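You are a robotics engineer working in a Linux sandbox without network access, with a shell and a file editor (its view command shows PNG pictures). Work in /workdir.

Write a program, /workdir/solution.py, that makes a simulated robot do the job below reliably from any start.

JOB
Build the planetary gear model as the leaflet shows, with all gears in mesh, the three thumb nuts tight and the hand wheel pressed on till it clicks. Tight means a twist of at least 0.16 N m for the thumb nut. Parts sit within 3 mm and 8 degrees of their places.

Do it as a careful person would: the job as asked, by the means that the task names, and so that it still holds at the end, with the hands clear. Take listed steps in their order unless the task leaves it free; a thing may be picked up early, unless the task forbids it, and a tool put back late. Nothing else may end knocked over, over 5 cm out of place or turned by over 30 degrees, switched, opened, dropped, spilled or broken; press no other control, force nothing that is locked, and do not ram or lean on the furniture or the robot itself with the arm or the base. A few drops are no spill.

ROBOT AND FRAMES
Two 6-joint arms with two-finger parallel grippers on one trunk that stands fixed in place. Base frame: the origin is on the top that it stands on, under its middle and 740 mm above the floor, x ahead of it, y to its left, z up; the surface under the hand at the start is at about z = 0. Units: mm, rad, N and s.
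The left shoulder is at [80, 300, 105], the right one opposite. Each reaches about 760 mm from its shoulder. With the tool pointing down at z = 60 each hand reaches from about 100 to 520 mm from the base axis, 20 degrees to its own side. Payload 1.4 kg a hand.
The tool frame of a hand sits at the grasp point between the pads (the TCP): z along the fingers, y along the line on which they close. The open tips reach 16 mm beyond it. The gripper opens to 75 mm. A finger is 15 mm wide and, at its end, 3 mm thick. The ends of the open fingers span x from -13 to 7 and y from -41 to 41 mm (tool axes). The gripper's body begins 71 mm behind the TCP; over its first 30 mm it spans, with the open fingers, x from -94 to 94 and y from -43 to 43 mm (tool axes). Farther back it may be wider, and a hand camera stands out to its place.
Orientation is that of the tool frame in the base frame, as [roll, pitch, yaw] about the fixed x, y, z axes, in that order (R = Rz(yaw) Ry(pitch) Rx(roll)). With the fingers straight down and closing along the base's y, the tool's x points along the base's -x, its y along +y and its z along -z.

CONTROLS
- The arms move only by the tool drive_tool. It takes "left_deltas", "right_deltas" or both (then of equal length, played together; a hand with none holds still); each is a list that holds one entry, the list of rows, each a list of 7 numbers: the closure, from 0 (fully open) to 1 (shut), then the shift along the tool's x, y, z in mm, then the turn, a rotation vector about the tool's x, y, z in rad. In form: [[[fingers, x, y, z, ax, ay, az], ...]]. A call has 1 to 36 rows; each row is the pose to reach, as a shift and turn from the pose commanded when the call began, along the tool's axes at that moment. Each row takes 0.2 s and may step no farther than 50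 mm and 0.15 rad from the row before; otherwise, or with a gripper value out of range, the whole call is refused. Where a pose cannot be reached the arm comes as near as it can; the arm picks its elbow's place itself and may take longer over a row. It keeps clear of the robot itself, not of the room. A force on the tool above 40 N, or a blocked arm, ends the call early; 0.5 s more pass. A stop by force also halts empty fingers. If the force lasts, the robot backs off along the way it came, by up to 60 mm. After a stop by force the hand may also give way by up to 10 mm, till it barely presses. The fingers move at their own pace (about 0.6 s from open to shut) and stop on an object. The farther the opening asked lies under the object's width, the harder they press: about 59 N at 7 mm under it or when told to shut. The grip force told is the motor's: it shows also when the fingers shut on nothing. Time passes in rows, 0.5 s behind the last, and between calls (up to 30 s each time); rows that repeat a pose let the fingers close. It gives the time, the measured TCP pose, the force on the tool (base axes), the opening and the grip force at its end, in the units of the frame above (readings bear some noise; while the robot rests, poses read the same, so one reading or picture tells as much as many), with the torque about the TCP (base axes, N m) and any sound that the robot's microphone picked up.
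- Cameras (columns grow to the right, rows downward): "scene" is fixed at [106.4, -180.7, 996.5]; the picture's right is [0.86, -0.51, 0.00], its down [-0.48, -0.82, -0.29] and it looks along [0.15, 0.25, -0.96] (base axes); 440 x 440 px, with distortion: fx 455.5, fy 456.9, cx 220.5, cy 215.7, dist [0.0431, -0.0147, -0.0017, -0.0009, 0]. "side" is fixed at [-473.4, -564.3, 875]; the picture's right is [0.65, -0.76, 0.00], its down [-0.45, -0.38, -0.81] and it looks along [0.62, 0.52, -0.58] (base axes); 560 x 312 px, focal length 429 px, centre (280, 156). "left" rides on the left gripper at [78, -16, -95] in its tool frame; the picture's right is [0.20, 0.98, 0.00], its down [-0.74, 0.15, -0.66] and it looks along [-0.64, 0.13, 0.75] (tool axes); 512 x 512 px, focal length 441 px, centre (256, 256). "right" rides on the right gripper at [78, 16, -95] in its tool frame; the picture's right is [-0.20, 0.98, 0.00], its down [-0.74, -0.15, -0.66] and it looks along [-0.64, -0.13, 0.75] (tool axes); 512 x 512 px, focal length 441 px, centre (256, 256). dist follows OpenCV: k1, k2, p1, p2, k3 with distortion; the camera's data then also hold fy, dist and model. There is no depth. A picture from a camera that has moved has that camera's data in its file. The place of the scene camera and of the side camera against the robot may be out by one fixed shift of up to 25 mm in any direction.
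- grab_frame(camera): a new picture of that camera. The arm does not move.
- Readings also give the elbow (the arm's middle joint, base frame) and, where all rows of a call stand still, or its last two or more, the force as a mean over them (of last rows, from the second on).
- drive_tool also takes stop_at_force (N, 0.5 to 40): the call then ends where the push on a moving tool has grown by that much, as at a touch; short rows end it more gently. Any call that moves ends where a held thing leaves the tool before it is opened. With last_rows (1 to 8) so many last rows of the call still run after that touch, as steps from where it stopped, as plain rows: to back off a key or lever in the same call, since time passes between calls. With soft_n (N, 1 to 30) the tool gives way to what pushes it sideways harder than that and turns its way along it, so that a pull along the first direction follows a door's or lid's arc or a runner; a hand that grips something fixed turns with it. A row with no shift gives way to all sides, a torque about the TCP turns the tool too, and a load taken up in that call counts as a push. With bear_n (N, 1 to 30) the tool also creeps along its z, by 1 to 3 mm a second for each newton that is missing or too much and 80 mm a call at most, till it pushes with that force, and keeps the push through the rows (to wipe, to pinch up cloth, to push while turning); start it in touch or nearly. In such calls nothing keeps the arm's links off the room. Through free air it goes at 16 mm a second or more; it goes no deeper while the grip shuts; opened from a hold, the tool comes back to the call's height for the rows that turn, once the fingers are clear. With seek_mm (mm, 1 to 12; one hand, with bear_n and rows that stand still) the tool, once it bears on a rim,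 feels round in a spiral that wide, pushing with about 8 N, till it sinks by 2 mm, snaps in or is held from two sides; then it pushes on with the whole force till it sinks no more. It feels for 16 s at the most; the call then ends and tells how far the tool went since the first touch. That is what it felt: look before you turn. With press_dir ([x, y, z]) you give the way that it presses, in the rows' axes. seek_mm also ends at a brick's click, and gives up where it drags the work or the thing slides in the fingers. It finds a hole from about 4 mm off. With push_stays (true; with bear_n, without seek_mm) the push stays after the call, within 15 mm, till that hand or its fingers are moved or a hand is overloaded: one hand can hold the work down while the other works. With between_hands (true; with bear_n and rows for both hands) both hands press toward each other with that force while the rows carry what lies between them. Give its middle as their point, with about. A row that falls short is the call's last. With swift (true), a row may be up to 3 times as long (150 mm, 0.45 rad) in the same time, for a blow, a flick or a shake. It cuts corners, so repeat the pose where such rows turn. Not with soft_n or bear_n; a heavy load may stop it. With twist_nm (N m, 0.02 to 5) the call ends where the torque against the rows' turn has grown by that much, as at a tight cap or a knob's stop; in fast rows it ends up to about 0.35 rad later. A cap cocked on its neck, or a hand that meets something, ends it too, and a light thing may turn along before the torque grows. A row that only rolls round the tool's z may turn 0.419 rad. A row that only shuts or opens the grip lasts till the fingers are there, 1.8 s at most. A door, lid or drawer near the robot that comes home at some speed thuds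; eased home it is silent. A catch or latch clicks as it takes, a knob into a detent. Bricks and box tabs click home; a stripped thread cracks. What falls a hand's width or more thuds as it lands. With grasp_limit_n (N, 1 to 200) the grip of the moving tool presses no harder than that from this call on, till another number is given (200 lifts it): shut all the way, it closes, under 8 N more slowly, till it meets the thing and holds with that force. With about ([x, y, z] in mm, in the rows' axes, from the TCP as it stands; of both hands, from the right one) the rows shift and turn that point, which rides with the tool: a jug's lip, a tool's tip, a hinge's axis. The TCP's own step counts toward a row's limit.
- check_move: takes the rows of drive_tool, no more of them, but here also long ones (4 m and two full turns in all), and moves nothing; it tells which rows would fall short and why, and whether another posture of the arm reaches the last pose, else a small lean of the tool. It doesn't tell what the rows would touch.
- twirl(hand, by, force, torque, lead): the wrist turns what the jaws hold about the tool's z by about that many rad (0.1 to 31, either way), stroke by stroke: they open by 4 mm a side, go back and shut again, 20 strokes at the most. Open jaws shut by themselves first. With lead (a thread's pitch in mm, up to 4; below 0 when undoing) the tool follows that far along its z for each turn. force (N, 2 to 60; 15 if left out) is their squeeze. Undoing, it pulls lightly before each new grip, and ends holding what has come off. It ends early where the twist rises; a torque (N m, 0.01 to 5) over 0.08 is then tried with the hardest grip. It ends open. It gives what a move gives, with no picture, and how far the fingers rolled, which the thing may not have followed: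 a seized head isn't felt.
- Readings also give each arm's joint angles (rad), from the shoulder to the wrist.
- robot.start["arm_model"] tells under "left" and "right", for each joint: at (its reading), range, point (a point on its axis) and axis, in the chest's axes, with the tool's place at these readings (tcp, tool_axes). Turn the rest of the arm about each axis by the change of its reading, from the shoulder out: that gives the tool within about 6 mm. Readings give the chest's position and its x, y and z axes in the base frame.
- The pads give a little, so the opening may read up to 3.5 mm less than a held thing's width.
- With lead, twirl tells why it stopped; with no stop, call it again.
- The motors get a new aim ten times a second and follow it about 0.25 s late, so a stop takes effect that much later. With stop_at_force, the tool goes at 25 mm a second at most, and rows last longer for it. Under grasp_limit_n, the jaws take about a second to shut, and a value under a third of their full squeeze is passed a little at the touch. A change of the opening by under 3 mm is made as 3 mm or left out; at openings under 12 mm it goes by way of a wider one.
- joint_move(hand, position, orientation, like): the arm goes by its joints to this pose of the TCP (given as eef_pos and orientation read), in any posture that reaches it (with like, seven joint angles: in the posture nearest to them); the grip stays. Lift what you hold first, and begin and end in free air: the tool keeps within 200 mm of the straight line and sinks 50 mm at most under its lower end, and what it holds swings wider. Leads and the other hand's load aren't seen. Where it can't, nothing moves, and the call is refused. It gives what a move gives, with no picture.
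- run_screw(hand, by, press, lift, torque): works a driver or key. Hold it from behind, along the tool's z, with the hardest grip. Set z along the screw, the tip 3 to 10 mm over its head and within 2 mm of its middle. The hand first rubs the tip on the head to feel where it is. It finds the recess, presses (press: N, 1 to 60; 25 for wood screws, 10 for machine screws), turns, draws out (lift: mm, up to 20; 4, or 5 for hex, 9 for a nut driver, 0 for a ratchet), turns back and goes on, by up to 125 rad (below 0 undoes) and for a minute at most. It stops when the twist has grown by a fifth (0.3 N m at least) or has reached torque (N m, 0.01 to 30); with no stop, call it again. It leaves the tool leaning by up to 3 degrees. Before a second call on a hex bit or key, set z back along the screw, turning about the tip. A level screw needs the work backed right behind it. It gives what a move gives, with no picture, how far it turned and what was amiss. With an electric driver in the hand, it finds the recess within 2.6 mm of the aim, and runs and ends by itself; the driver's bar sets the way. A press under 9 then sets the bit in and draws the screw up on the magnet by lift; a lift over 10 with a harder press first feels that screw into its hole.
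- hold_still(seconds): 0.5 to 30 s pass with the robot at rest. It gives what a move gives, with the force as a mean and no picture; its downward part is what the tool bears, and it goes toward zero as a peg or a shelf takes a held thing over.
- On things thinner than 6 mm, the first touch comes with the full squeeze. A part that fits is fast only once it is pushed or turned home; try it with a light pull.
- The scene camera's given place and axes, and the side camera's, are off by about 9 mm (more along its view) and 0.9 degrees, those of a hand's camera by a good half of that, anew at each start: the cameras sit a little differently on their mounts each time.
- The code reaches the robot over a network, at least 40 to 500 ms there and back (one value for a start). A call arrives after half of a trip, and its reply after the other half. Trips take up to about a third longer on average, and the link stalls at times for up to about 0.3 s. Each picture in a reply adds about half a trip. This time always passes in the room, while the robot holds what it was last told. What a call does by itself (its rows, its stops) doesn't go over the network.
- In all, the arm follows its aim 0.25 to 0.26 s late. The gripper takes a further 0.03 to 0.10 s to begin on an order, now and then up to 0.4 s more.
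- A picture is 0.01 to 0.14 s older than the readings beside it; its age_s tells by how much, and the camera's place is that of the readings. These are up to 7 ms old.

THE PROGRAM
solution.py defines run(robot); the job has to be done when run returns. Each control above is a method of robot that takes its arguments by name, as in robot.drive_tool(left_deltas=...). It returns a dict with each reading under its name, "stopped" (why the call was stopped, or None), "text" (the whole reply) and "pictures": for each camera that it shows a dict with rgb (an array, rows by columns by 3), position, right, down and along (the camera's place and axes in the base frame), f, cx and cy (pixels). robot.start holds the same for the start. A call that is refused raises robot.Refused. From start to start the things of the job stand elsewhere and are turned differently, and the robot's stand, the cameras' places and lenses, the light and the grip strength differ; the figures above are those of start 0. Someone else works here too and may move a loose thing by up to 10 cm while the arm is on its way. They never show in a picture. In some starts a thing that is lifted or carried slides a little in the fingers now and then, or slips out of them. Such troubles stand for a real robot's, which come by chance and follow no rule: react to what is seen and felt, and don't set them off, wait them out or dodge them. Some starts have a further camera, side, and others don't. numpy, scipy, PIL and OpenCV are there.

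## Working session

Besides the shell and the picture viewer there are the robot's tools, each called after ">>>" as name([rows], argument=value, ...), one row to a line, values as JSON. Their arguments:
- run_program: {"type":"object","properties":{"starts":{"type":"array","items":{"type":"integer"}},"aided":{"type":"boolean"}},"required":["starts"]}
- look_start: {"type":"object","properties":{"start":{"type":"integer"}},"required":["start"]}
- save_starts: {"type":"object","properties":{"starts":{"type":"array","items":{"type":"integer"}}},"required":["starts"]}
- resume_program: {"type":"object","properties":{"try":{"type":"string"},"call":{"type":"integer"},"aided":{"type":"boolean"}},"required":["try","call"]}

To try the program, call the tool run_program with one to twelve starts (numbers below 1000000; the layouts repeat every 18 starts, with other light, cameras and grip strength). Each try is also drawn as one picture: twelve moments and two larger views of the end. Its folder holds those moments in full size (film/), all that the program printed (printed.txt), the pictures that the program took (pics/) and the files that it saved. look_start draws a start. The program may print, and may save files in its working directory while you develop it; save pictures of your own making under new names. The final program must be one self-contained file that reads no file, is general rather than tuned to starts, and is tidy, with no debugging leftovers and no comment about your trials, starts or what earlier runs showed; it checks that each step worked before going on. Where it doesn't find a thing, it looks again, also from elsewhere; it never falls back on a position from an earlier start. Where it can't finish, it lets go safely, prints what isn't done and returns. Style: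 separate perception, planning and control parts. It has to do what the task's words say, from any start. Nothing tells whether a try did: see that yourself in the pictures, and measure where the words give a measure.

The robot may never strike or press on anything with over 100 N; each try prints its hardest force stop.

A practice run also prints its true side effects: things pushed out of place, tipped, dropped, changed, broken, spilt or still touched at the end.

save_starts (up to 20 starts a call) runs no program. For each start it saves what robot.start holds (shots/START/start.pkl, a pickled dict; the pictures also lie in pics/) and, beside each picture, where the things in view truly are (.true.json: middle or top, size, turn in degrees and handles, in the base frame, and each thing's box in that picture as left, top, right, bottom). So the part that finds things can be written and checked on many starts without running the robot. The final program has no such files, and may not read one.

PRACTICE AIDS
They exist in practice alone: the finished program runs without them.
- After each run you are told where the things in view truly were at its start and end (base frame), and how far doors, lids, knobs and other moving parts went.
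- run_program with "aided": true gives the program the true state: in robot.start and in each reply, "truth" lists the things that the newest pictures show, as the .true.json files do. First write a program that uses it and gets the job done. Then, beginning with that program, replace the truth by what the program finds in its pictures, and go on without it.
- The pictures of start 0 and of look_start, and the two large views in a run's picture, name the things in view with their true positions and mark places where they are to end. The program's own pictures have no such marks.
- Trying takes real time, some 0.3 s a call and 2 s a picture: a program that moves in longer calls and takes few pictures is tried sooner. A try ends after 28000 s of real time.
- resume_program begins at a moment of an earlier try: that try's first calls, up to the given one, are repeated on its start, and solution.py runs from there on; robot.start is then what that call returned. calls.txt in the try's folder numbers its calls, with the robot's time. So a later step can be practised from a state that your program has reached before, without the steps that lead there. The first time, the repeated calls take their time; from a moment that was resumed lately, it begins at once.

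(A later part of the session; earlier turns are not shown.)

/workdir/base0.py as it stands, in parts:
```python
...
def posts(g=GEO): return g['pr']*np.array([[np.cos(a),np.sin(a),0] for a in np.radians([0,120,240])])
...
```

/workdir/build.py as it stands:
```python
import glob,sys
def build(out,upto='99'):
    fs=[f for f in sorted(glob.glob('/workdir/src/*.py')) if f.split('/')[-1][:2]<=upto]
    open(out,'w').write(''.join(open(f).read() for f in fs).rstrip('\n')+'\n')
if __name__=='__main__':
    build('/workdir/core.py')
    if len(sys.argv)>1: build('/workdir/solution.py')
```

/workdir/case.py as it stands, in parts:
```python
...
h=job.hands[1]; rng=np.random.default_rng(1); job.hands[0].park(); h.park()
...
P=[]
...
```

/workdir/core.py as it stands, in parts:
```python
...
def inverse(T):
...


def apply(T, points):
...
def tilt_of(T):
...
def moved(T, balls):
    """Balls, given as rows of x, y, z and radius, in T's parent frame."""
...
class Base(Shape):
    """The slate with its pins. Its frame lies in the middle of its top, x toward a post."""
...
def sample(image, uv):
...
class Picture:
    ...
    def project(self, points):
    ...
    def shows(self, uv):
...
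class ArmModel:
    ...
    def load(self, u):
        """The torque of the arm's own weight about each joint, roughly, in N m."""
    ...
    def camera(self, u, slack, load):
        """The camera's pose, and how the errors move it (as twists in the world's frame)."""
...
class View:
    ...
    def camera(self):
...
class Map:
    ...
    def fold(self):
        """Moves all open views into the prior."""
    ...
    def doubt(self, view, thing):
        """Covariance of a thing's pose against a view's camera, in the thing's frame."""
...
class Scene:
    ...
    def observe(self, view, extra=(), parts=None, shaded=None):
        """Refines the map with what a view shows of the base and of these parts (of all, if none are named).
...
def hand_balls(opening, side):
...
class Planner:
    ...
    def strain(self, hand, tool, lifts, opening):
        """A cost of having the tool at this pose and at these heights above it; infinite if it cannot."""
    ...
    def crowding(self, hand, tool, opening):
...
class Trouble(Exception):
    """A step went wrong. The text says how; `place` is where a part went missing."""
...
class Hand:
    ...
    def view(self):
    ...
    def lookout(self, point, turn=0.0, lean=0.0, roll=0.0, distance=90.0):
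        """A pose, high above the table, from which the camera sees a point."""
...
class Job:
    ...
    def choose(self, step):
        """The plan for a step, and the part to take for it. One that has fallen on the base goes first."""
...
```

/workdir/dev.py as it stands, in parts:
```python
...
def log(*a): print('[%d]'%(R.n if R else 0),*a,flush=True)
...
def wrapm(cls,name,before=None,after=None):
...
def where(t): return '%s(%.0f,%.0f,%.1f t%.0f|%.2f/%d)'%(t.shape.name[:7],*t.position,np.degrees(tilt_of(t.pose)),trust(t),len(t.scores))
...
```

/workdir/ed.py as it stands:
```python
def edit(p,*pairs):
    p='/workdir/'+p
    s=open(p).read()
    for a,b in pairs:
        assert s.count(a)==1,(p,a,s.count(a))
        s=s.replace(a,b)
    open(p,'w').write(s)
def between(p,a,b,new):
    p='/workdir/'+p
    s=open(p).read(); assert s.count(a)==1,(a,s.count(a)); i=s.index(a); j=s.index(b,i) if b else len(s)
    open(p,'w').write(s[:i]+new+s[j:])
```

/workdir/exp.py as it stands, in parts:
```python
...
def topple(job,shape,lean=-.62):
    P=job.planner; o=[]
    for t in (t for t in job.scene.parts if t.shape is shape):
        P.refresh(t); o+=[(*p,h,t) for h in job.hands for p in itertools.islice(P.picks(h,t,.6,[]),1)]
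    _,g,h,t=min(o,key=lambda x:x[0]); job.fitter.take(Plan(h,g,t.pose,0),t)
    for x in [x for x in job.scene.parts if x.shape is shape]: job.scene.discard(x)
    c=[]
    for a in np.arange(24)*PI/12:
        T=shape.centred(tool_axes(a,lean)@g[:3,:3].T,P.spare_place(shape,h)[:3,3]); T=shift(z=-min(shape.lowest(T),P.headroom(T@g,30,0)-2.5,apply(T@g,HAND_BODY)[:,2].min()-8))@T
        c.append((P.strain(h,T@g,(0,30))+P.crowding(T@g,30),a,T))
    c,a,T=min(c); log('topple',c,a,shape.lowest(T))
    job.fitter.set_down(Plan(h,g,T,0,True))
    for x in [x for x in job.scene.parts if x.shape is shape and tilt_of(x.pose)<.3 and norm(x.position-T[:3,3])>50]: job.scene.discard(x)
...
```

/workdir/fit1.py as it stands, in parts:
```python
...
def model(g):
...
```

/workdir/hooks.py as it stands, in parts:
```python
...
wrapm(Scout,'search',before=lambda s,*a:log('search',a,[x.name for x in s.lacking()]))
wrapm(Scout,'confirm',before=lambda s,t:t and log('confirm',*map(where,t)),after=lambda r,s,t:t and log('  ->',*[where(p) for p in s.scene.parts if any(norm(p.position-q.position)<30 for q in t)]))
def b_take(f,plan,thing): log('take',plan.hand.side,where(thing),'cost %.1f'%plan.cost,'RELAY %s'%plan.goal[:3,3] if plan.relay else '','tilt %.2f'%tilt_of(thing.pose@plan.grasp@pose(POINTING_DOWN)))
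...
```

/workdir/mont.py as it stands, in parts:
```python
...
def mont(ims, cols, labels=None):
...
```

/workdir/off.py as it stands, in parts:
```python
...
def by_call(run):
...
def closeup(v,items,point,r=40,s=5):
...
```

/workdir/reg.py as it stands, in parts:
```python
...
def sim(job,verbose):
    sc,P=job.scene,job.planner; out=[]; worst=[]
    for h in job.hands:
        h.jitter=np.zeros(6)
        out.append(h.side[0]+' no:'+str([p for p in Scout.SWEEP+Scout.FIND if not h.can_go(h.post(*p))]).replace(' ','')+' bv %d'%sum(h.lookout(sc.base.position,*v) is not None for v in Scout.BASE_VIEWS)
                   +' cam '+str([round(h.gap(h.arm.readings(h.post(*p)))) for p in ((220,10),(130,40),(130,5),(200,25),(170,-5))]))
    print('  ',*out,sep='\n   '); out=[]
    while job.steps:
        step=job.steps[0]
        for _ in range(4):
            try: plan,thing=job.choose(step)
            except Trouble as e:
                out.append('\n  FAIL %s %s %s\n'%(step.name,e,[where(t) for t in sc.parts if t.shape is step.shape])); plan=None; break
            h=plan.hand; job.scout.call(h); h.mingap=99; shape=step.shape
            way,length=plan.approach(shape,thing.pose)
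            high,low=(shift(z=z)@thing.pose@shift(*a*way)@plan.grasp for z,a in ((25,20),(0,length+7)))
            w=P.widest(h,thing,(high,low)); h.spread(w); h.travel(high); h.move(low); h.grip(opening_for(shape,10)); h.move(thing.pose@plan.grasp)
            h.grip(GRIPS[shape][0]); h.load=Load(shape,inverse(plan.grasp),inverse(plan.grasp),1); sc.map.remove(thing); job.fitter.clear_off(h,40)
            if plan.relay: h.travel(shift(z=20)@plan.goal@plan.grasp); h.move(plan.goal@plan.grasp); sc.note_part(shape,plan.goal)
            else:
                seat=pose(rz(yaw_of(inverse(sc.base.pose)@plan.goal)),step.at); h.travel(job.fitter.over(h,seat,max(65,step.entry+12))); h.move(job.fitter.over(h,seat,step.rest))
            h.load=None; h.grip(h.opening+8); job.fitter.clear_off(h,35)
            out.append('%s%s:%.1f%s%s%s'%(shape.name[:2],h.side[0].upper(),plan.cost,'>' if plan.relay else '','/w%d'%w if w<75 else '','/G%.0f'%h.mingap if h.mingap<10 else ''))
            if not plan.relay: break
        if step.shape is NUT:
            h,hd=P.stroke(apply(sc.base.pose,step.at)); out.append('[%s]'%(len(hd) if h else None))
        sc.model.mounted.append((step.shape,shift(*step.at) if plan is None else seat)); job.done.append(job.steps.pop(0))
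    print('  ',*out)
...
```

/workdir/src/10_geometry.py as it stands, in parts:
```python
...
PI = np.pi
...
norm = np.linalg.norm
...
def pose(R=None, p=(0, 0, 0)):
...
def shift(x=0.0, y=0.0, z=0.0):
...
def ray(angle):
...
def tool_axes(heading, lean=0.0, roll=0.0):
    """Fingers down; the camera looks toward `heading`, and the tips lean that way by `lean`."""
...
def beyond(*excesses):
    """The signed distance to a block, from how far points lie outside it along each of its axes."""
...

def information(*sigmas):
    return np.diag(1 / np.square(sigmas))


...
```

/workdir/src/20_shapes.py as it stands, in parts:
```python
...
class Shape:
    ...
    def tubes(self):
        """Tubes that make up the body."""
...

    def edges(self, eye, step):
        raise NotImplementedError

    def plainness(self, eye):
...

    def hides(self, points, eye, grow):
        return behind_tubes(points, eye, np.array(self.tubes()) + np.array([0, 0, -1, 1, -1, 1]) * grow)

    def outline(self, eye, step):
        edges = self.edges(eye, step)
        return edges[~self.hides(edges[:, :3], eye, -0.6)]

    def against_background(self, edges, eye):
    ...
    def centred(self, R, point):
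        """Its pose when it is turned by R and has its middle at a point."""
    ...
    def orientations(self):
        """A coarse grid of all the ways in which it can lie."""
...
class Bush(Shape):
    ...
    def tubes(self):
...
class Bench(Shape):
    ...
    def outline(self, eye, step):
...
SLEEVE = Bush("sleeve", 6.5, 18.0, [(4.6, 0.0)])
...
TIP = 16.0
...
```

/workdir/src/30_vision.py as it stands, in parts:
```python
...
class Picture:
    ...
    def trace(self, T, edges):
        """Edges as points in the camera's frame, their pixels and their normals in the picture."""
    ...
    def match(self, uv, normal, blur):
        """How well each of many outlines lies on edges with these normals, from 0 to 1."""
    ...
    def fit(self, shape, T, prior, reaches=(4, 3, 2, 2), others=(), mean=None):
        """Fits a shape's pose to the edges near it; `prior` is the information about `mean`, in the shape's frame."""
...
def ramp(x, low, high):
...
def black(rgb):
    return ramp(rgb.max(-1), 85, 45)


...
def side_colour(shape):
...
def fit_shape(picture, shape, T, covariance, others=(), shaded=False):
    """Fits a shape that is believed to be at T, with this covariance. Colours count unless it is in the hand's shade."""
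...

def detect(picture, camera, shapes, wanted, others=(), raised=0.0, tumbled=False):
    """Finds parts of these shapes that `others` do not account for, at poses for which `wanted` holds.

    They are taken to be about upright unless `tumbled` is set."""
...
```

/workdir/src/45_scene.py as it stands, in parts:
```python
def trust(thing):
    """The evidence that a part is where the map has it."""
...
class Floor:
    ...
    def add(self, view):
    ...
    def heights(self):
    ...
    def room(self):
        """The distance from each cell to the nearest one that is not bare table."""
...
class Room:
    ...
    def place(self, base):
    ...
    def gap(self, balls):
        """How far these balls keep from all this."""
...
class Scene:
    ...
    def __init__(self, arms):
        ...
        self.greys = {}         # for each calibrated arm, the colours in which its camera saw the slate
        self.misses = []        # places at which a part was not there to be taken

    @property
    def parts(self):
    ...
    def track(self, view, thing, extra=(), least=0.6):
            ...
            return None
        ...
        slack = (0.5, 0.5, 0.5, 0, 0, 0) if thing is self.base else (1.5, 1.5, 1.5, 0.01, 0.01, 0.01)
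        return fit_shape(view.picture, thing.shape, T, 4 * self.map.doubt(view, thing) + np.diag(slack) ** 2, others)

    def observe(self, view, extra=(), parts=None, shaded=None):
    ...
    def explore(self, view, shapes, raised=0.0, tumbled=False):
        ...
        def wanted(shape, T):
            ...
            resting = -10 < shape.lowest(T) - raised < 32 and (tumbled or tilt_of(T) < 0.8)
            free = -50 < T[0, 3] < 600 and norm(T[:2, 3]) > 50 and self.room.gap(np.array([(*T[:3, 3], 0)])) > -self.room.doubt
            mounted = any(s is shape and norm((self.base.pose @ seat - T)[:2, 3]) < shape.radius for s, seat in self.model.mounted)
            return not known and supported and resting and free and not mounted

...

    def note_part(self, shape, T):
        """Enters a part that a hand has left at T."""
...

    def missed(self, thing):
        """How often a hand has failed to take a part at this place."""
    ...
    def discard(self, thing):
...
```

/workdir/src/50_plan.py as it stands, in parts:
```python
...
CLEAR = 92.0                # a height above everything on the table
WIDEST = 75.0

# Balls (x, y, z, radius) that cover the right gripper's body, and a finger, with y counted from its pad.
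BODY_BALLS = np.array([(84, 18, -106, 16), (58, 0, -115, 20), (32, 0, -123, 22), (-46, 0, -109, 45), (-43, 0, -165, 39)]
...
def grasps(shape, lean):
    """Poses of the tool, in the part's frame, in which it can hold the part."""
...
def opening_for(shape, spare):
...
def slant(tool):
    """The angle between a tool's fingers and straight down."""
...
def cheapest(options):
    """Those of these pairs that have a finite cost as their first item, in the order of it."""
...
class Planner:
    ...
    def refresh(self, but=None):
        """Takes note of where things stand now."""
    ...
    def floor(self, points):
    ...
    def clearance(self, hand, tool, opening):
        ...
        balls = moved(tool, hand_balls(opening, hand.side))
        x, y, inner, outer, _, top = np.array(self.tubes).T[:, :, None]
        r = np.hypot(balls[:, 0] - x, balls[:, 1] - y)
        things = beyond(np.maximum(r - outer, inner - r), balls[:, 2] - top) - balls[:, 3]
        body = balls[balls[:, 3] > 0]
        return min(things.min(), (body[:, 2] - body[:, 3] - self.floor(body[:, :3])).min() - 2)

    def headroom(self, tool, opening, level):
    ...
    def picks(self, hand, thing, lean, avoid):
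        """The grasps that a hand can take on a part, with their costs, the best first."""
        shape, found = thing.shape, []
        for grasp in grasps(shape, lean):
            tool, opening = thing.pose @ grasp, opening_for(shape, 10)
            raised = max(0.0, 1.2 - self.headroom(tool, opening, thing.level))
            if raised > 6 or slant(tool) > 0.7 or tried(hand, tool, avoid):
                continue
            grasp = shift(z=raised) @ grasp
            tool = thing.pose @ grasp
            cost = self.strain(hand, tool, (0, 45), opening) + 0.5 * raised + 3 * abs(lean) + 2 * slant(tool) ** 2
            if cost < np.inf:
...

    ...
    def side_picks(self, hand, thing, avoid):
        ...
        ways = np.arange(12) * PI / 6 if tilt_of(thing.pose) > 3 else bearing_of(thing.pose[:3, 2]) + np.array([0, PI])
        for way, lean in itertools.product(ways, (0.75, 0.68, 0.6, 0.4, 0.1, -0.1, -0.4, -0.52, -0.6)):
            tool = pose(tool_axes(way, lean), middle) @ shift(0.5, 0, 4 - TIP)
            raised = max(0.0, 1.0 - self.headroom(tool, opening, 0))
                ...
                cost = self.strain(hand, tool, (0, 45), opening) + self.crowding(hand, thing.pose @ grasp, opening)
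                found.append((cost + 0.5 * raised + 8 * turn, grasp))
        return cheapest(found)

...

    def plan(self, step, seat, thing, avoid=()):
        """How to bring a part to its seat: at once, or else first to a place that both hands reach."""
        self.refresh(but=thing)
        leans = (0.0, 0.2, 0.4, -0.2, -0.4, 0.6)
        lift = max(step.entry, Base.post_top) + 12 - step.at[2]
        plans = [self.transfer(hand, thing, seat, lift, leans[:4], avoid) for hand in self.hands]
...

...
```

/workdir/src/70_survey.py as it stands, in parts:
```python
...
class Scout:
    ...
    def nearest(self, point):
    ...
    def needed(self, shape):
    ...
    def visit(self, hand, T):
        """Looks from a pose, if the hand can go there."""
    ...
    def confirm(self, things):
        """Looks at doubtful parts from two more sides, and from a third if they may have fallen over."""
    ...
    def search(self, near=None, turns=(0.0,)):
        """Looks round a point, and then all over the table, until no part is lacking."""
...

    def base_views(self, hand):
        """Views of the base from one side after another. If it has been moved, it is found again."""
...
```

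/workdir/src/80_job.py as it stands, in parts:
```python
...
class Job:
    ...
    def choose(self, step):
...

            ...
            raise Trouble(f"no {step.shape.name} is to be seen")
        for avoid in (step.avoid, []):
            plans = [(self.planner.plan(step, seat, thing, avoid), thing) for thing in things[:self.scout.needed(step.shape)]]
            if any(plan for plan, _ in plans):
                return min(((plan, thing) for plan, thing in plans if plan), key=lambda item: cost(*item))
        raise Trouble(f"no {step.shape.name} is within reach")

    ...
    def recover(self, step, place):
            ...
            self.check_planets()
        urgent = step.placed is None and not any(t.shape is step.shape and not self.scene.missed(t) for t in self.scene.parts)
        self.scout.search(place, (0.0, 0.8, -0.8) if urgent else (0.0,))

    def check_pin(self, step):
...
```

View /workdir/view/a.png

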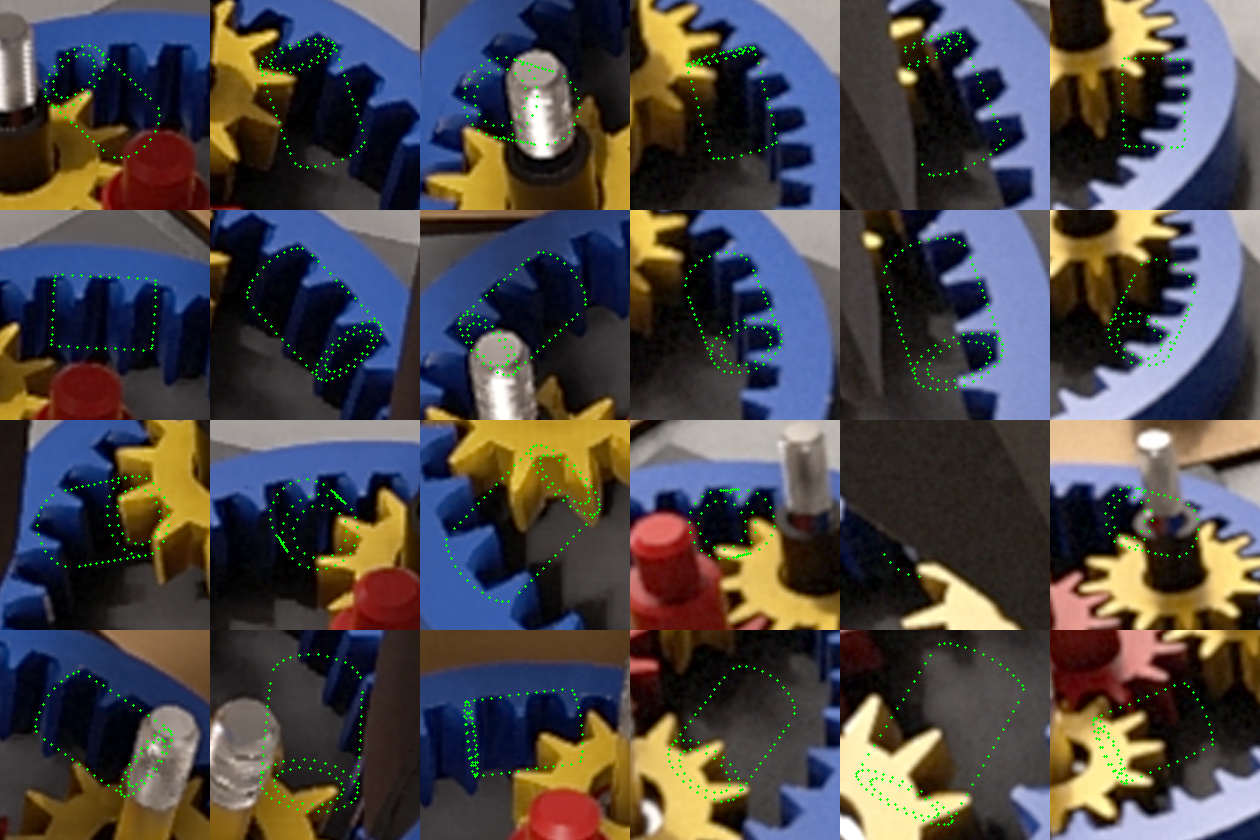

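```bash
cd /workdir && cat > o17.py <<'EOF'
from o16 import *
run='039_start73'; job=load(run,614); sc=job.scene; sc.map.fold(); bc=by_call(run)
views=[view(job,bc[c]) for c in sorted(bc) if 620<c<636]
for v in views: sc.observe(v)
def px(v,p):
    uv=v.picture.project(apply(inverse(v.camera),p)); 
    return str(sample(cv2.GaussianBlur(v.picture.image,(0,0),2),uv[None,None])[0,0].round().astype(int)) if v.picture.shows(uv) else '-'
b=sc.base.pose
pts={'sleeve':(304,-56,11),'mounted':apply(b,Base.posts[0]+(0,0,27)),'mounted2':apply(b,Base.posts[1]+(0,0,27)),'slate':apply(b,(62,62,0)),'slate2':apply(b,(-62,62,0)),'slate3':apply(b,(-62,-62,0)),'f1':(361,11,39),'f2':(355,-1,43),'f3':(357,59,43),'f4':(321,-9,51),'f5':(318,-55,13)}
for k,p in pts.items(): print('%9s'%k,*['%-14s'%px(v,np.array(p,float)) for v in views])
cv2.imwrite('view/a.png',mont([closeup(v,[],apply(inverse(v.camera),(304,-56,11)),50,3) for v in views],4))
EOF
python3 o17.py
```

```text
   sleeve -              [11  8  7]     [17 19 39]     [23 20 18]     -              [23 20 18]     [17 14 13]    
  mounted [20 13 10]     [15  9  6]     [11 10  9]     [14  8  5]     -              [11  8  6]     -             
 mounted2 [21 19 20]     [10  9  9]     [27 25 24]     -              -              -              -             
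    slate [70 71 72]     [73 77 90]     [75 76 77]     [ 69  95 170]  -              [104 110 142]  -             
   slate2 -              [74 74 75]     [75 75 75]     [83 83 84]     -              -              -             
   slate3 [37 36 36]     [22 19 19]     [32 33 40]     [82 83 84]     -              -              -             
       f1 [ 8  6 14]     [1 1 3]        [154 153 148]  [1 1 2]        [3 2 3]        [11 10 14]     -             
       f2 [ 1  3 16]     [ 1  3 14]     [ 1  2 10]     [ 5  6 16]     [17 17 18]     [19 21 30]     [ 5  9 31]    
       f3 [1 1 2]        [ 2  3 10]     [41 31 13]     [ 2  3 11]     -              [68 50 47]     -             
       f4 [ 2  3 12]     [30 30 31]     [ 3  6 28]     [40 37 36]     [96 90 70]     [27 20  9]     [50 49 49]    
       f5 [14 26 61]     [8 7 6]        [14 29 72]     [26 24 22]     [28 27 25]     [11 10  9]     [31 29 27]    
```

View /workdir/view/a.png

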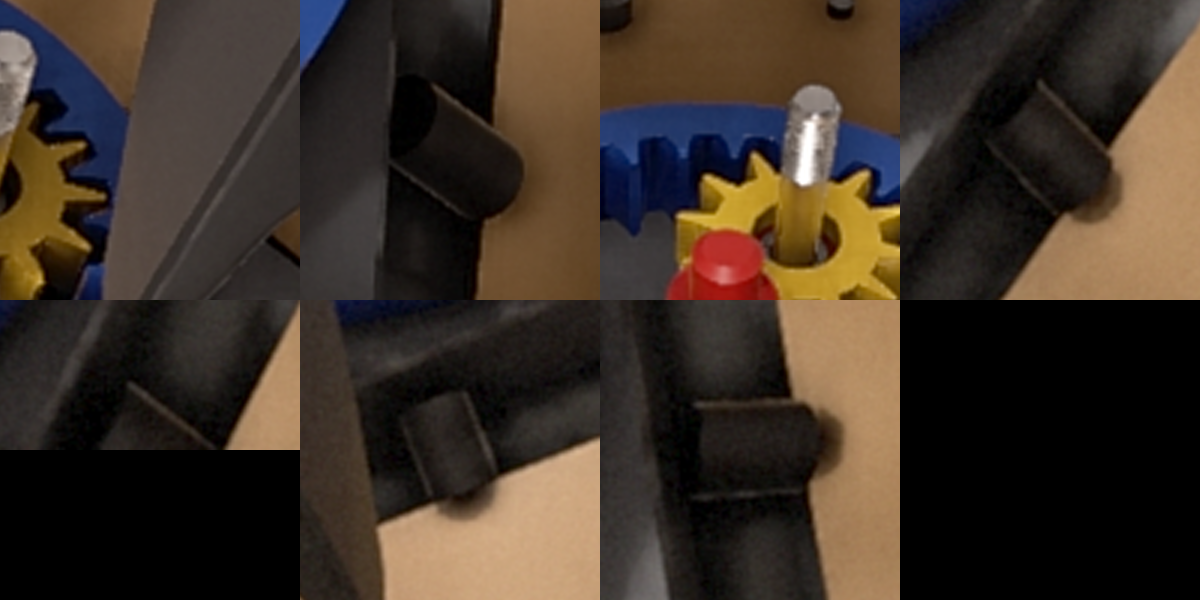

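```bash
cd /workdir && cat > e.py <<'EOF'
from ed import *
edit('src/30_vision.py',('''    return ramp(rgb.max(-1), 85, 45)
''','''    return ramp(rgb.max(-1), 85, 45) * ramp((rgb[..., 2] + 4) / (rgb[..., 0] + 4), 2.0, 1.4)
'''),
('''def detect(picture''','''def fit_jointly(sights, shape, points):
    """The pose, with its middle at one of these close points, at which a shape meets most edges in several pictures.

    Each sight holds a picture, the world's pose in its camera's frame, and which points it shows. Gives a score and the pose."""
    best, middle = (0.0, None), points.mean(0)
    moves = [picture.project(apply(back, points)) - picture.project(apply(back, middle)) for picture, back, _ in sights]
    for R in shape.orientations():
        total = np.zeros(len(points))
        for (picture, back, shown), move in zip(sights, moves):
            T = back @ shape.centred(R, middle)
            _, uv, normal = picture.trace(T, shape.outline(inverse(T)[:3, 3], 2.5))
            total += shown * picture.match(uv + move[:, None], normal, 3)
        total /= 1 + sum(shown for *_, shown in sights)
        best = max(best, (total.max(), shape.centred(R, points[total.argmax()])), key=lambda item: item[0])
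    return best


def detect(picture'''))
edit('src/10_geometry.py',('''def information(*sigmas):''','''def to_tubes(points, tubes):
    """The distances from points to upright tubes that reach down without end: one row for each tube."""
    x, y, inner, outer, _, top = np.array(tubes).T[:, :, None]
    r = np.hypot(points[:, 0] - x, points[:, 1] - y)
    return beyond(np.maximum(r - outer, inner - r), points[:, 2] - top)


def information(*sigmas):'''))
edit('src/45_scene.py',('''        self.misses = []        # places at which a part was not there to be taken
''','''        self.misses = []        # places at which a part could not be taken
        self.dim = []           # places at which a part shows only faintly
'''),
('''        return fit_shape(view.picture, thing.shape, T, 4 * self.map.doubt(view, thing) + np.diag(slack) ** 2, others)
''','''        fit = fit_shape(view.picture, thing.shape, T, 4 * self.map.doubt(view, thing) + np.diag(slack) ** 2, others)
        fit.score += 0.15 * any(norm(apply(thing.pose, thing.shape.middle) - place) < 8 for place in self.dim)
        return fit
'''),
('''            free = -50 < T[0, 3] < 600 and norm(T[:2, 3]) > 50 and self.room.gap(np.array([(*T[:3, 3], 0)])) > -self.room.doubt
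''','''            on_robot = norm(T[:2, 3]) < 50 or any((np.abs(T[:2, 3] - arm.linkage.foot[:2]) < (30, 100)).all() for arm in self.map.arms)
            free = -50 < T[0, 3] < 600 and not on_robot and self.room.gap(np.array([(*T[:3, 3], 0)])) > -self.room.doubt
'''),
('''    def note_part(self''','''    def hiding_places(self, views, shape):
        """Clusters of free points on and round the base that have a shape's colour in all views that show them, with these sights."""
        tints = [cv2.GaussianBlur(np.float32(side_colour(shape)(view.picture.image)), (0, 0), 5) for view in views]
        for cell in np.mgrid[-120:121:16, -120:121:16, -13:36:16].reshape(3, -1).T:
            local = cell + np.mgrid[-7:8:2, -7:8:2, -7:8:2].reshape(3, -1).T
            slate = beyond(*(np.abs(local[:, :2]) - Base.radius).T, local[:, 2])
            points, sights = apply(self.base.pose, local), []
            free = np.minimum(slate, to_tubes(local, self.model.tubes()).min(0)) > 4
            for view, tint in zip(views, tints):
                back, eye = inverse(view.camera), apply(inverse(self.base.pose), view.camera[:3, 3])
                uv = view.picture.project(apply(back, points))
                shown = free & view.picture.shows(uv) & (np.abs(local + (eye - local) * np.maximum(
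                    -local[:, 2:] / (eye[2] - local[:, 2:]), 0))[:, :2].max(1) > Base.radius * (local[:, 2] < 0))
                if shown.any():
                    shown &= ~self.model.hides(local, eye, 0)
                    free &= ~shown | (sample(tint, uv[None]).ravel() > 0.8)
                    sights.append((view.picture, back, shown))
            free &= sum(shown for *_, shown in sights) >= 3
            if free.any():
                yield points[free], [(picture, back, shown[free]) for picture, back, shown in sights if shown[free].any()]

    def comb(self, views, shape):
        """Enters the likeliest part of a shape on or beside the base that these views show only when taken together."""
        starts = sorted((fit_jointly(sights, shape, points) for points, sights in self.hiding_places(views, shape)),
                        key=lambda start: -start[0])
        tried, best = [], (0.0, None)
        for _, T in starts:
            middle = apply(T, shape.middle)
            if len(tried) < 8 and all(norm(middle[:2] - place[:2]) > 9 for place in tried + self.misses):
                tried.append(middle)
                self.dim.append(middle)
                thing = self.map.add(shape, T, (2, 2, 2, 0.15, 0.15, 0.15))
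                for view in views:
                    self.observe(view, parts=[thing])
                best = max(best, (trust(thing), thing.pose), key=lambda item: item[0])
                self.discard(thing)
                self.dim.pop()
        if best[1] is not None:
            self.dim.append(apply(best[1], shape.middle))
            self.map.add(shape, best[1], (2, 2, 2, 0.1, 0.1, 0.1))

    def note_part(self'''))
edit('src/50_plan.py',('''        x, y, inner, outer, _, top = np.array(self.tubes).T[:, :, None]
        r = np.hypot(balls[:, 0] - x, balls[:, 1] - y)
        things = beyond(np.maximum(r - outer, inner - r), balls[:, 2] - top) - balls[:, 3]
        body = balls[balls[:, 3] > 0]
        return min(things.min(), (body[:, 2] - body[:, 3] - self.floor(body[:, :3])).min() - 2)
''','''        heights = balls[:, 2] - balls[:, 3] - self.floor(balls[:, :3])
        if heights.min() < -1:
            return 0.0
        return min((to_tubes(balls, self.tubes) - balls[:, 3]).min(), heights[balls[:, 3] > 0].min() - 2)
'''),
('''        shape, found = thing.shape, []
        for grasp in grasps(shape, lean):
            tool, opening = thing.pose @ grasp, opening_for(shape, 10)
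''','''        shape, found = thing.shape, []
        for offset, grasp in itertools.product((0.0,) if shape.period else OFFSETS, grasps(shape, lean)):
            if offset and cheapest(found)[3:]:
                break
            grasp = grasp @ shift(offset)
            tool, opening = thing.pose @ grasp, opening_for(shape, 10)
'''),
('+ 0.5 * raised + 3 * abs(lean) + 2 * slant(tool) ** 2','+ 0.5 * (raised + abs(offset)) + 3 * abs(lean) + 2 * slant(tool) ** 2'),
('WIDEST = 75.0\n','WIDEST = 75.0\nOFFSETS = (0.0, -3.5, 3.0)  # how far from the middle of the pads a round part may be taken\n'),
('''        for way, lean in itertools.product(ways, (0.75, 0.68, 0.6, 0.4, 0.1, -0.1, -0.4, -0.52, -0.6)):
            tool = pose(tool_axes(way, lean), middle) @ shift(0.5, 0, 4 - TIP)''',
'''        for way, lean, offset in itertools.product(ways, (0.75, 0.68, 0.6, 0.4, 0.25, 0.1, -0.1, -0.25, -0.4, -0.52, -0.6), OFFSETS):
            tool = pose(tool_axes(way, lean), middle) @ shift(0.5 + offset, 0, 4 - TIP)'''),
('found.append((cost + 0.5 * raised + 8 * turn, grasp))','found.append((cost + 0.5 * (raised + abs(offset)) + 8 * turn, grasp))'),
('''    def plan(self, step, seat, thing, avoid=()):
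        """How to bring a part to its seat: at once, or else first to a place that both hands reach."""
        self.refresh(but=thing)
        leans = (0.0, 0.2, 0.4, -0.2, -0.4, 0.6)
''','''    def plan(self, step, seat, thing, avoid, leans):
        """How to bring a part to its seat: at once, or else first to a place that both hands reach."""
        self.refresh(but=thing)
'''))
edit('src/70_survey.py',('''    def base_views(self''','''    def comb(self, shape):
        """Looks at the base from all round for a part that is hard to see on it or in its shadow."""
        scene, views, known = self.scene, [], self.scene.parts
        for spot in apply(scene.base.pose, [60 * ray(k * PI / 2) for k in range(4)]):
            hand = self.nearest(spot)
            views += filter(None, (self.visit(hand, hand.lookout(spot, turn)) for turn in (-0.9, 0.0, 0.9)))
        scene.comb(views, shape)
        self.confirm([t for t in scene.parts if t not in known])

    def base_views(self'''))
edit('src/80_job.py',('''        for avoid in (step.avoid, []):
            plans = [(self.planner.plan(step, seat, thing, avoid), thing) for thing in things[:self.scout.needed(step.shape)]]
''','''        things = things[:self.scout.needed(step.shape)]
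        for avoid, leans in itertools.product((step.avoid, []), LEANS):
            plans = [(self.planner.plan(step, seat, thing, avoid, leans), thing) for thing in things]
'''),
('''        raise Trouble(f"no {step.shape.name} is within reach")''','''        scene.misses.append(things[0].position)
        scene.discard(things[0])
        raise Trouble(f"no {step.shape.name} is within reach", things[0].position)'''),
('''        urgent = step.placed is None and not any(t.shape is step.shape and not self.scene.missed(t) for t in self.scene.parts)
        self.scout.search(place, (0.0, 0.8, -0.8) if urgent else (0.0,))
''','''        self.scout.search(place)
        if self.held_up(step) and step.shape.radius < 15:
            self.scout.comb(step.shape)
        if self.held_up(step):
            self.scout.search(place, (0.8, -0.8))

    def held_up(self, step):
        """Whether a step has no part that is worth a try."""
        return step.placed is None and not any(t.shape is step.shape and self.scene.missed(t) < 2 for t in self.scene.parts)
'''))
edit('src/50_plan.py',('WIDEST = 75.0\n','WIDEST = 75.0\nLEANS = (0.0, 0.2, 0.4, -0.2, -0.4, 0.6), (0.1, -0.1, 0.3, -0.3, 0.5, -0.5)    # of the fingers: the usual ones, and others\n'))
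EOF
python3 e.py && python3 build.py && python3 lint.py; grep -n "def behind_tubes" -A22 src/20_shapes.py; grep -n "class Fit" -B1 -A8 src/30_vision.py
```

```text
unused globals set()
unknown attrs {'drive_tool', 'Refused', 'hold_still', '__dict__', 'start', 'grab_frame'}
unused attrs {'k', 'y'}
long lines []
48:def behind_tubes(points, eye, tubes):
49-    """Which points are hidden by upright tubes (x, y, inner radius, outer radius, bottom, top)."""
50-    x, y, inner, outer, z0, z1 = np.array(tubes, float).T[:, :, None]
51-    d = eye - points
52-    rise = np.where(np.abs(d[:, 2]) < 1e-6, 1e-6, d[:, 2])
53-    s0, s1 = np.clip(np.sort([(z0 - points[:, 2]) / rise, (z1 - points[:, 2]) / rise], 0), 0, 1)
54-    ox, oy = points[:, 0] - x, points[:, 1] - y
55-    nearest = np.clip(-(ox * d[:, 0] + oy * d[:, 1]) / (d[:, 0] ** 2 + d[:, 1] ** 2 + 1e-9), s0, s1)
56-    r0, r1, least = (np.hypot(ox + s * d[:, 0], oy + s * d[:, 1]) for s in (s0, s1, nearest))
57-    return ((s1 > s0) & (least < outer) & (np.maximum(r0, r1) > inner)).any(0)
58-
59-
60-class Shape:
61-    name = ""
62-    radius = height = 0.0
63-    period = 0.0            # the turn that maps it onto itself; 0 if it is round
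64-    levels = (0.0, 6.0)     # heights at which it may rest: table and parts board
65-    face = None             # height of the face by which it is found, if not the top
66-    foot = 0.0              # height at which its full width begins
67-    tumble = PI / 2         # how far it can lie from upright; past a right angle only if its two ends differ
68-    dark = False            # whether it is darker than anything behind it
69-    crank = 0.0             # the height of a handle that stands somewhere on its top
70-
36-@dataclass
37:class Fit:
38-    """A shape fitted to a picture. The edges' cost of a twist x from `pose` is x'Hx - 2b'x."""
39-    pose: np.ndarray        # in the camera's frame
40-    H: np.ndarray
41-    b: np.ndarray
42-    score: float            # how well the visible outline lies on edges, 0 to 1
43-    seen: float             # the share of the outline that is in view
44-
45-
```

```bash
cd /workdir && cat > e.py <<'EOF'
from ed import *
edit('src/20_shapes.py',('''    def edges(self, eye, step):
        edges = []
        for k in range(4):''','''    def hides(self, points, eye, grow):
        on_top = points + (eye - points) * points[:, 2:] / np.minimum(points[:, 2:] - eye[2], -1)
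        return (points[:, 2] < -4) & (np.abs(on_top[:, :2]).max(1) < self.radius + grow) | super().hides(points, eye, grow)

    def edges(self, eye, step):
        edges = []
        for k in range(4):'''))
between('src/45_scene.py','                shown = free & view.picture.shows(uv) &','                if shown.any():','''                shown = free & view.picture.shows(uv)
''')
edit('src/50_plan.py',('''        if heights.min() < -1:
            return 0.0
''','''        if heights[apply(inverse(tool), balls[:, :3])[:, 2] < TIP - 1].min() < 1:
            return 0.0
'''))
EOF
python3 e.py && python3 build.py && python3 lint.py; cat > o17.py <<'EOF'
from off import *
from mont import mont
run='039_start73'; job=load(run,614); sc=job.scene; sc.dim=[]; sc.map.fold(); bc=by_call(run)
views=[view(job,bc[c]) for c in sorted(bc) if 620<c<636]
for v in views: sc.observe(v)
wrapm(Scene,'discard',before=lambda s,t:print(where(t),np.round(list(t.scores.values()),2)))
t=time.time(); sc.comb(views,SLEEVE); print(time.time()-t,[where(t) for t in sc.parts])
th=sc.parts[-1]
for v in views: sc.observe(v,parts=[th])
print(where(th),th.pose[:3,2])
plan,thing=job.choose(job.steps[0]); print(plan.hand.side,plan.cost,plan.relay,slant(plan.grasp),slant(thing.pose@plan.grasp),np.degrees(tilt_of(plan.goal)),(thing.pose@plan.grasp).round(2))
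EOF
python3 o17.py
```

```text
unused globals set()
unknown attrs {'grab_frame', 'hold_still', '__dict__', 'drive_tool', 'start', 'Refused'}
unused attrs {'k', 'y'}
long lines []
sleeve(304,-63,5.1 t52|0.34/4) [0.65 0.5  0.72 0.47]
sleeve(314,-56,5.0 t66|-0.11/5) [0.4  0.64 0.38 0.29 0.6 ]
sleeve(339,11,33.5 t36|-0.48/4) [0.29 0.32 0.33 0.27]
sleeve(287,-64,15.4 t72|-0.03/3) [0.44 0.53 0.51]
sleeve(332,18,28.0 t72|0.00/0) []
sleeve(376,-54,11.9 t72|-0.08/2) [0.52 0.4 ]
sleeve(241,16,31.0 t80|0.26/2) [0.63 0.63]
sleeve(300,27,39.0 t60|-0.10/3) [0.42 0.42 0.56]
16.528199195861816 ['bridge(414,204,20.3 t0|4.35/17)', 'thumb n(452,-109,5.6 t0|4.97/27)', 'thumb n(452,-169,5.7 t0|3.45/24)', 'thumb n(452,-228,5.9 t0|3.24/22)', 'hand wh(421,-392,-0.2 t0|1.73/5)', 'spacer(494,55,26.0 t46|-0.23/14)', 'sleeve(304,-63,5.1 t52|0.00/0)']
sleeve(304,-63,5.0 t52|0.32/4) [-0.01  0.79  0.61]
left 10.663424998470438 True 0.8089943272880986 0.10000000000000167 11.974492895783914 [[ -0.02   1.     0.   304.04]
 [  0.99   0.02  -0.1  -53.8 ]
 [ -0.1   -0.    -1.    22.42]
 [  0.     0.     0.     1.  ]]
```

```bash
cd /workdir && python3 - <<'EOF'
from ed import *
edit('src/45_scene.py',("best = max(best, (trust(thing), thing.pose), key","best = max(best, (trust(thing) * (len(thing.scores) > 2), thing.pose), key"))
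edit('reg.py',("sc,P=job.scene,job.planner;","sc,P=job.scene,job.planner; sc.dim=[];"))
EOF
python3 build.py; export OMP_NUM_THREADS=1; (timeout 560 python3 reg.py 039_start72:132 039_start73:138  039_start75:121 039_start76:121 039_start79:114 > r1.txt 2>&1 &  timeout 560 python3 reg.py 039_start86:116 039_start84:129  039_start80:226 039_start81:139 036_start67:152 036_start71:142 > r2.txt 2>&1; wait); cat r1.txt r2.txt | grep -v " no:\|^ *$"
```

```text
0 039_start72 [324. 153.  25.] 20
   spL:1.4 spL:1.7 spL:2.1 spR:3.0 beL:1.8 beL:2.2 beR:3.0 suL:1.7 plL:1.3 plL:1.2 plL:5.6/w65/G7 riL:1.4 slL:2.9 slL:3.8 slR:4.1 brL:1.5 thR:5.5> thL:1.5 [22] thR:5.6> thL:1.4 [22] thR:11.0>/w34 thL:1.6 [22] haR:6.4> haL:2.1
   21s
1 039_start73 [318.  32.  25.] 20
   spR:2.0 spR:2.2 spL:2.0 spR:1.9 beR:2.3 beR:2.2 beR:1.9 suL:2.2 plL:1.7 plL:1.4 plL:3.0/G5 riL:1.4 slR:3.4 slR:3.2 slR:2.9 brL:1.9 thR:2.9 [22] thR:2.8 [22] thR:2.4 [22] haR:2.1
   13s
3 039_start75 [309.  47.  25.] 20
   spL:2.0/G2 spR:2.4 spR:2.1 spR:1.8 beR:2.5 beR:2.3 beR:2.0 suL:1.8 plL:1.5 plL:1.5 plL:1.9 riL:1.3 slR:3.6 slR:3.2/w65 slR:2.9 brL:1.7 thR:2.8 [22] thR:2.9 [22] thR:2.4 [22] haR:2.3
   13s
4 039_start76 [312.  37.  25.] 20
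   spR:2.0 spR:2.3 spR:2.2 spR:1.9 beR:2.4 beR:2.3 beR:1.9 suL:2.8/w45/G8 plL:1.7 plL:1.4 plL:2.2/G10 riL:1.4 slR:3.4 slR:3.2/w65 slR:2.9 brL:1.9 thR:3.0 [22] thR:3.0 [22] thR:2.4 [22] haR:2.3
   13s
7 039_start79 [256. 132.  25.] 20
   spL:1.6 spL:1.9 spR:5.0> spL:1.4 spR:2.2 beL:1.7 beL:2.1 beR:2.3 suL:1.5 plL:1.4 plL:1.5 plL:3.6 riL:1.5 slL:2.6 slL:3.1 slR:3.2 brL:1.9 thL:2.7 [22] thL:3.5 [22] thR:2.6 [22] haR:2.8
   19s
14 039_start86 [319. -52.  25.] 20
   spR:1.5 spR:1.7 spR:1.6 spR:1.5 beR:1.9 beR:1.8 beR:1.6 suL:2.8 plL:3.0 plL:1.9 plL:7.9> plR:1.2 riL:1.9 slR:2.9 slR:2.8 slR:2.6/w65 brL:2.3 thR:2.6 [22] thR:2.5 [22] thR:2.3 [22] haR:2.1
   13s
12 039_start84 [273. 199.  25.] 20
   spL:1.4 spL:1.6 spR:5.7>/w65/G7 spL:1.4 spR:6.9> spL:1.4 beL:1.6 beL:1.7 beL:2.0 suL:1.8 plL:1.3 plL:1.3 plL:9.4>/w65/G5 plL:1.7 riL:1.6 slL:2.6 slL:3.2 slR:5.0> slL:2.3 brL:1.4 thL:2.0 [22] thL:2.5 [22] thL:3.3 [22] haL:3.9
   20s
8 039_start80 [338. -48.  25.] 20
   spR:1.6 spR:1.9 spR:1.7 spR:1.6 beR:2.0 beR:1.8 beR:1.6 suR:1.9 plL:3.2 plL:1.7 plL:3.3 riL:1.9 slR:2.9 slR:2.7 slR:2.5/w65 brL:2.4 thR:2.3 [22] thR:2.2 [22] thR:7.1> thR:1.6 [22] haR:2.1
   13s
9 039_start81 [324. 145.  25.] 20
   spL:1.4 spL:1.6 spL:2.0 spR:3.1 beL:1.7 beL:2.1 beR:3.0 suL:1.5 plL:1.3 plL:1.6 plL:2.0/w65/G9 riL:1.4 slL:2.8 slL:3.4 slR:4.2/w65 brL:1.5 thL:2.9 [22] thL:3.5 [22] thR:3.0 [22] haR:5.0> haL:2.1
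   17s
13 036_start67 [306.  51.  25.] 2
   spR:2.1 suL:23.1>/G9 suL:3.7/G4
   2s
17 036_start71 [314. -57.  25.] 13
   spR:1.5 spR:1.6 spR:1.4 beR:1.8 beR:1.7 beR:1.6 slR:1.9 slR:1.8 slR:1.7/w65 brL:2.2 thR:2.2 [22] thR:2.1 [22] thR:2.8 [22]
   10s
```

```bash
cd /workdir && echo full > mode.txt && cp -r src old/src_1600 && python3 - <<'EOF'
from ed import *
edit('exp.py',("apply(T@g,HAND_BODY)[:,2].min()-8","(moved(T@g,hand_balls(30,h.side))@(0,0,1,-1))[hand_balls(30,h.side)[:,3]>0].min()-6"),("P.strain(h,T@g,(0,30))+P.crowding(T@g,30)","P.strain(h,T@g,(0,30),30)+P.crowding(h,T@g,30)"))
edit('hooks.py',("wrapm(Scout,'confirm'","wrapm(Scout,'comb',before=lambda s,*a:log('COMB',a[0].name))\nwrapm(Scout,'confirm'"))
EOF
```

```text
(no output)
```

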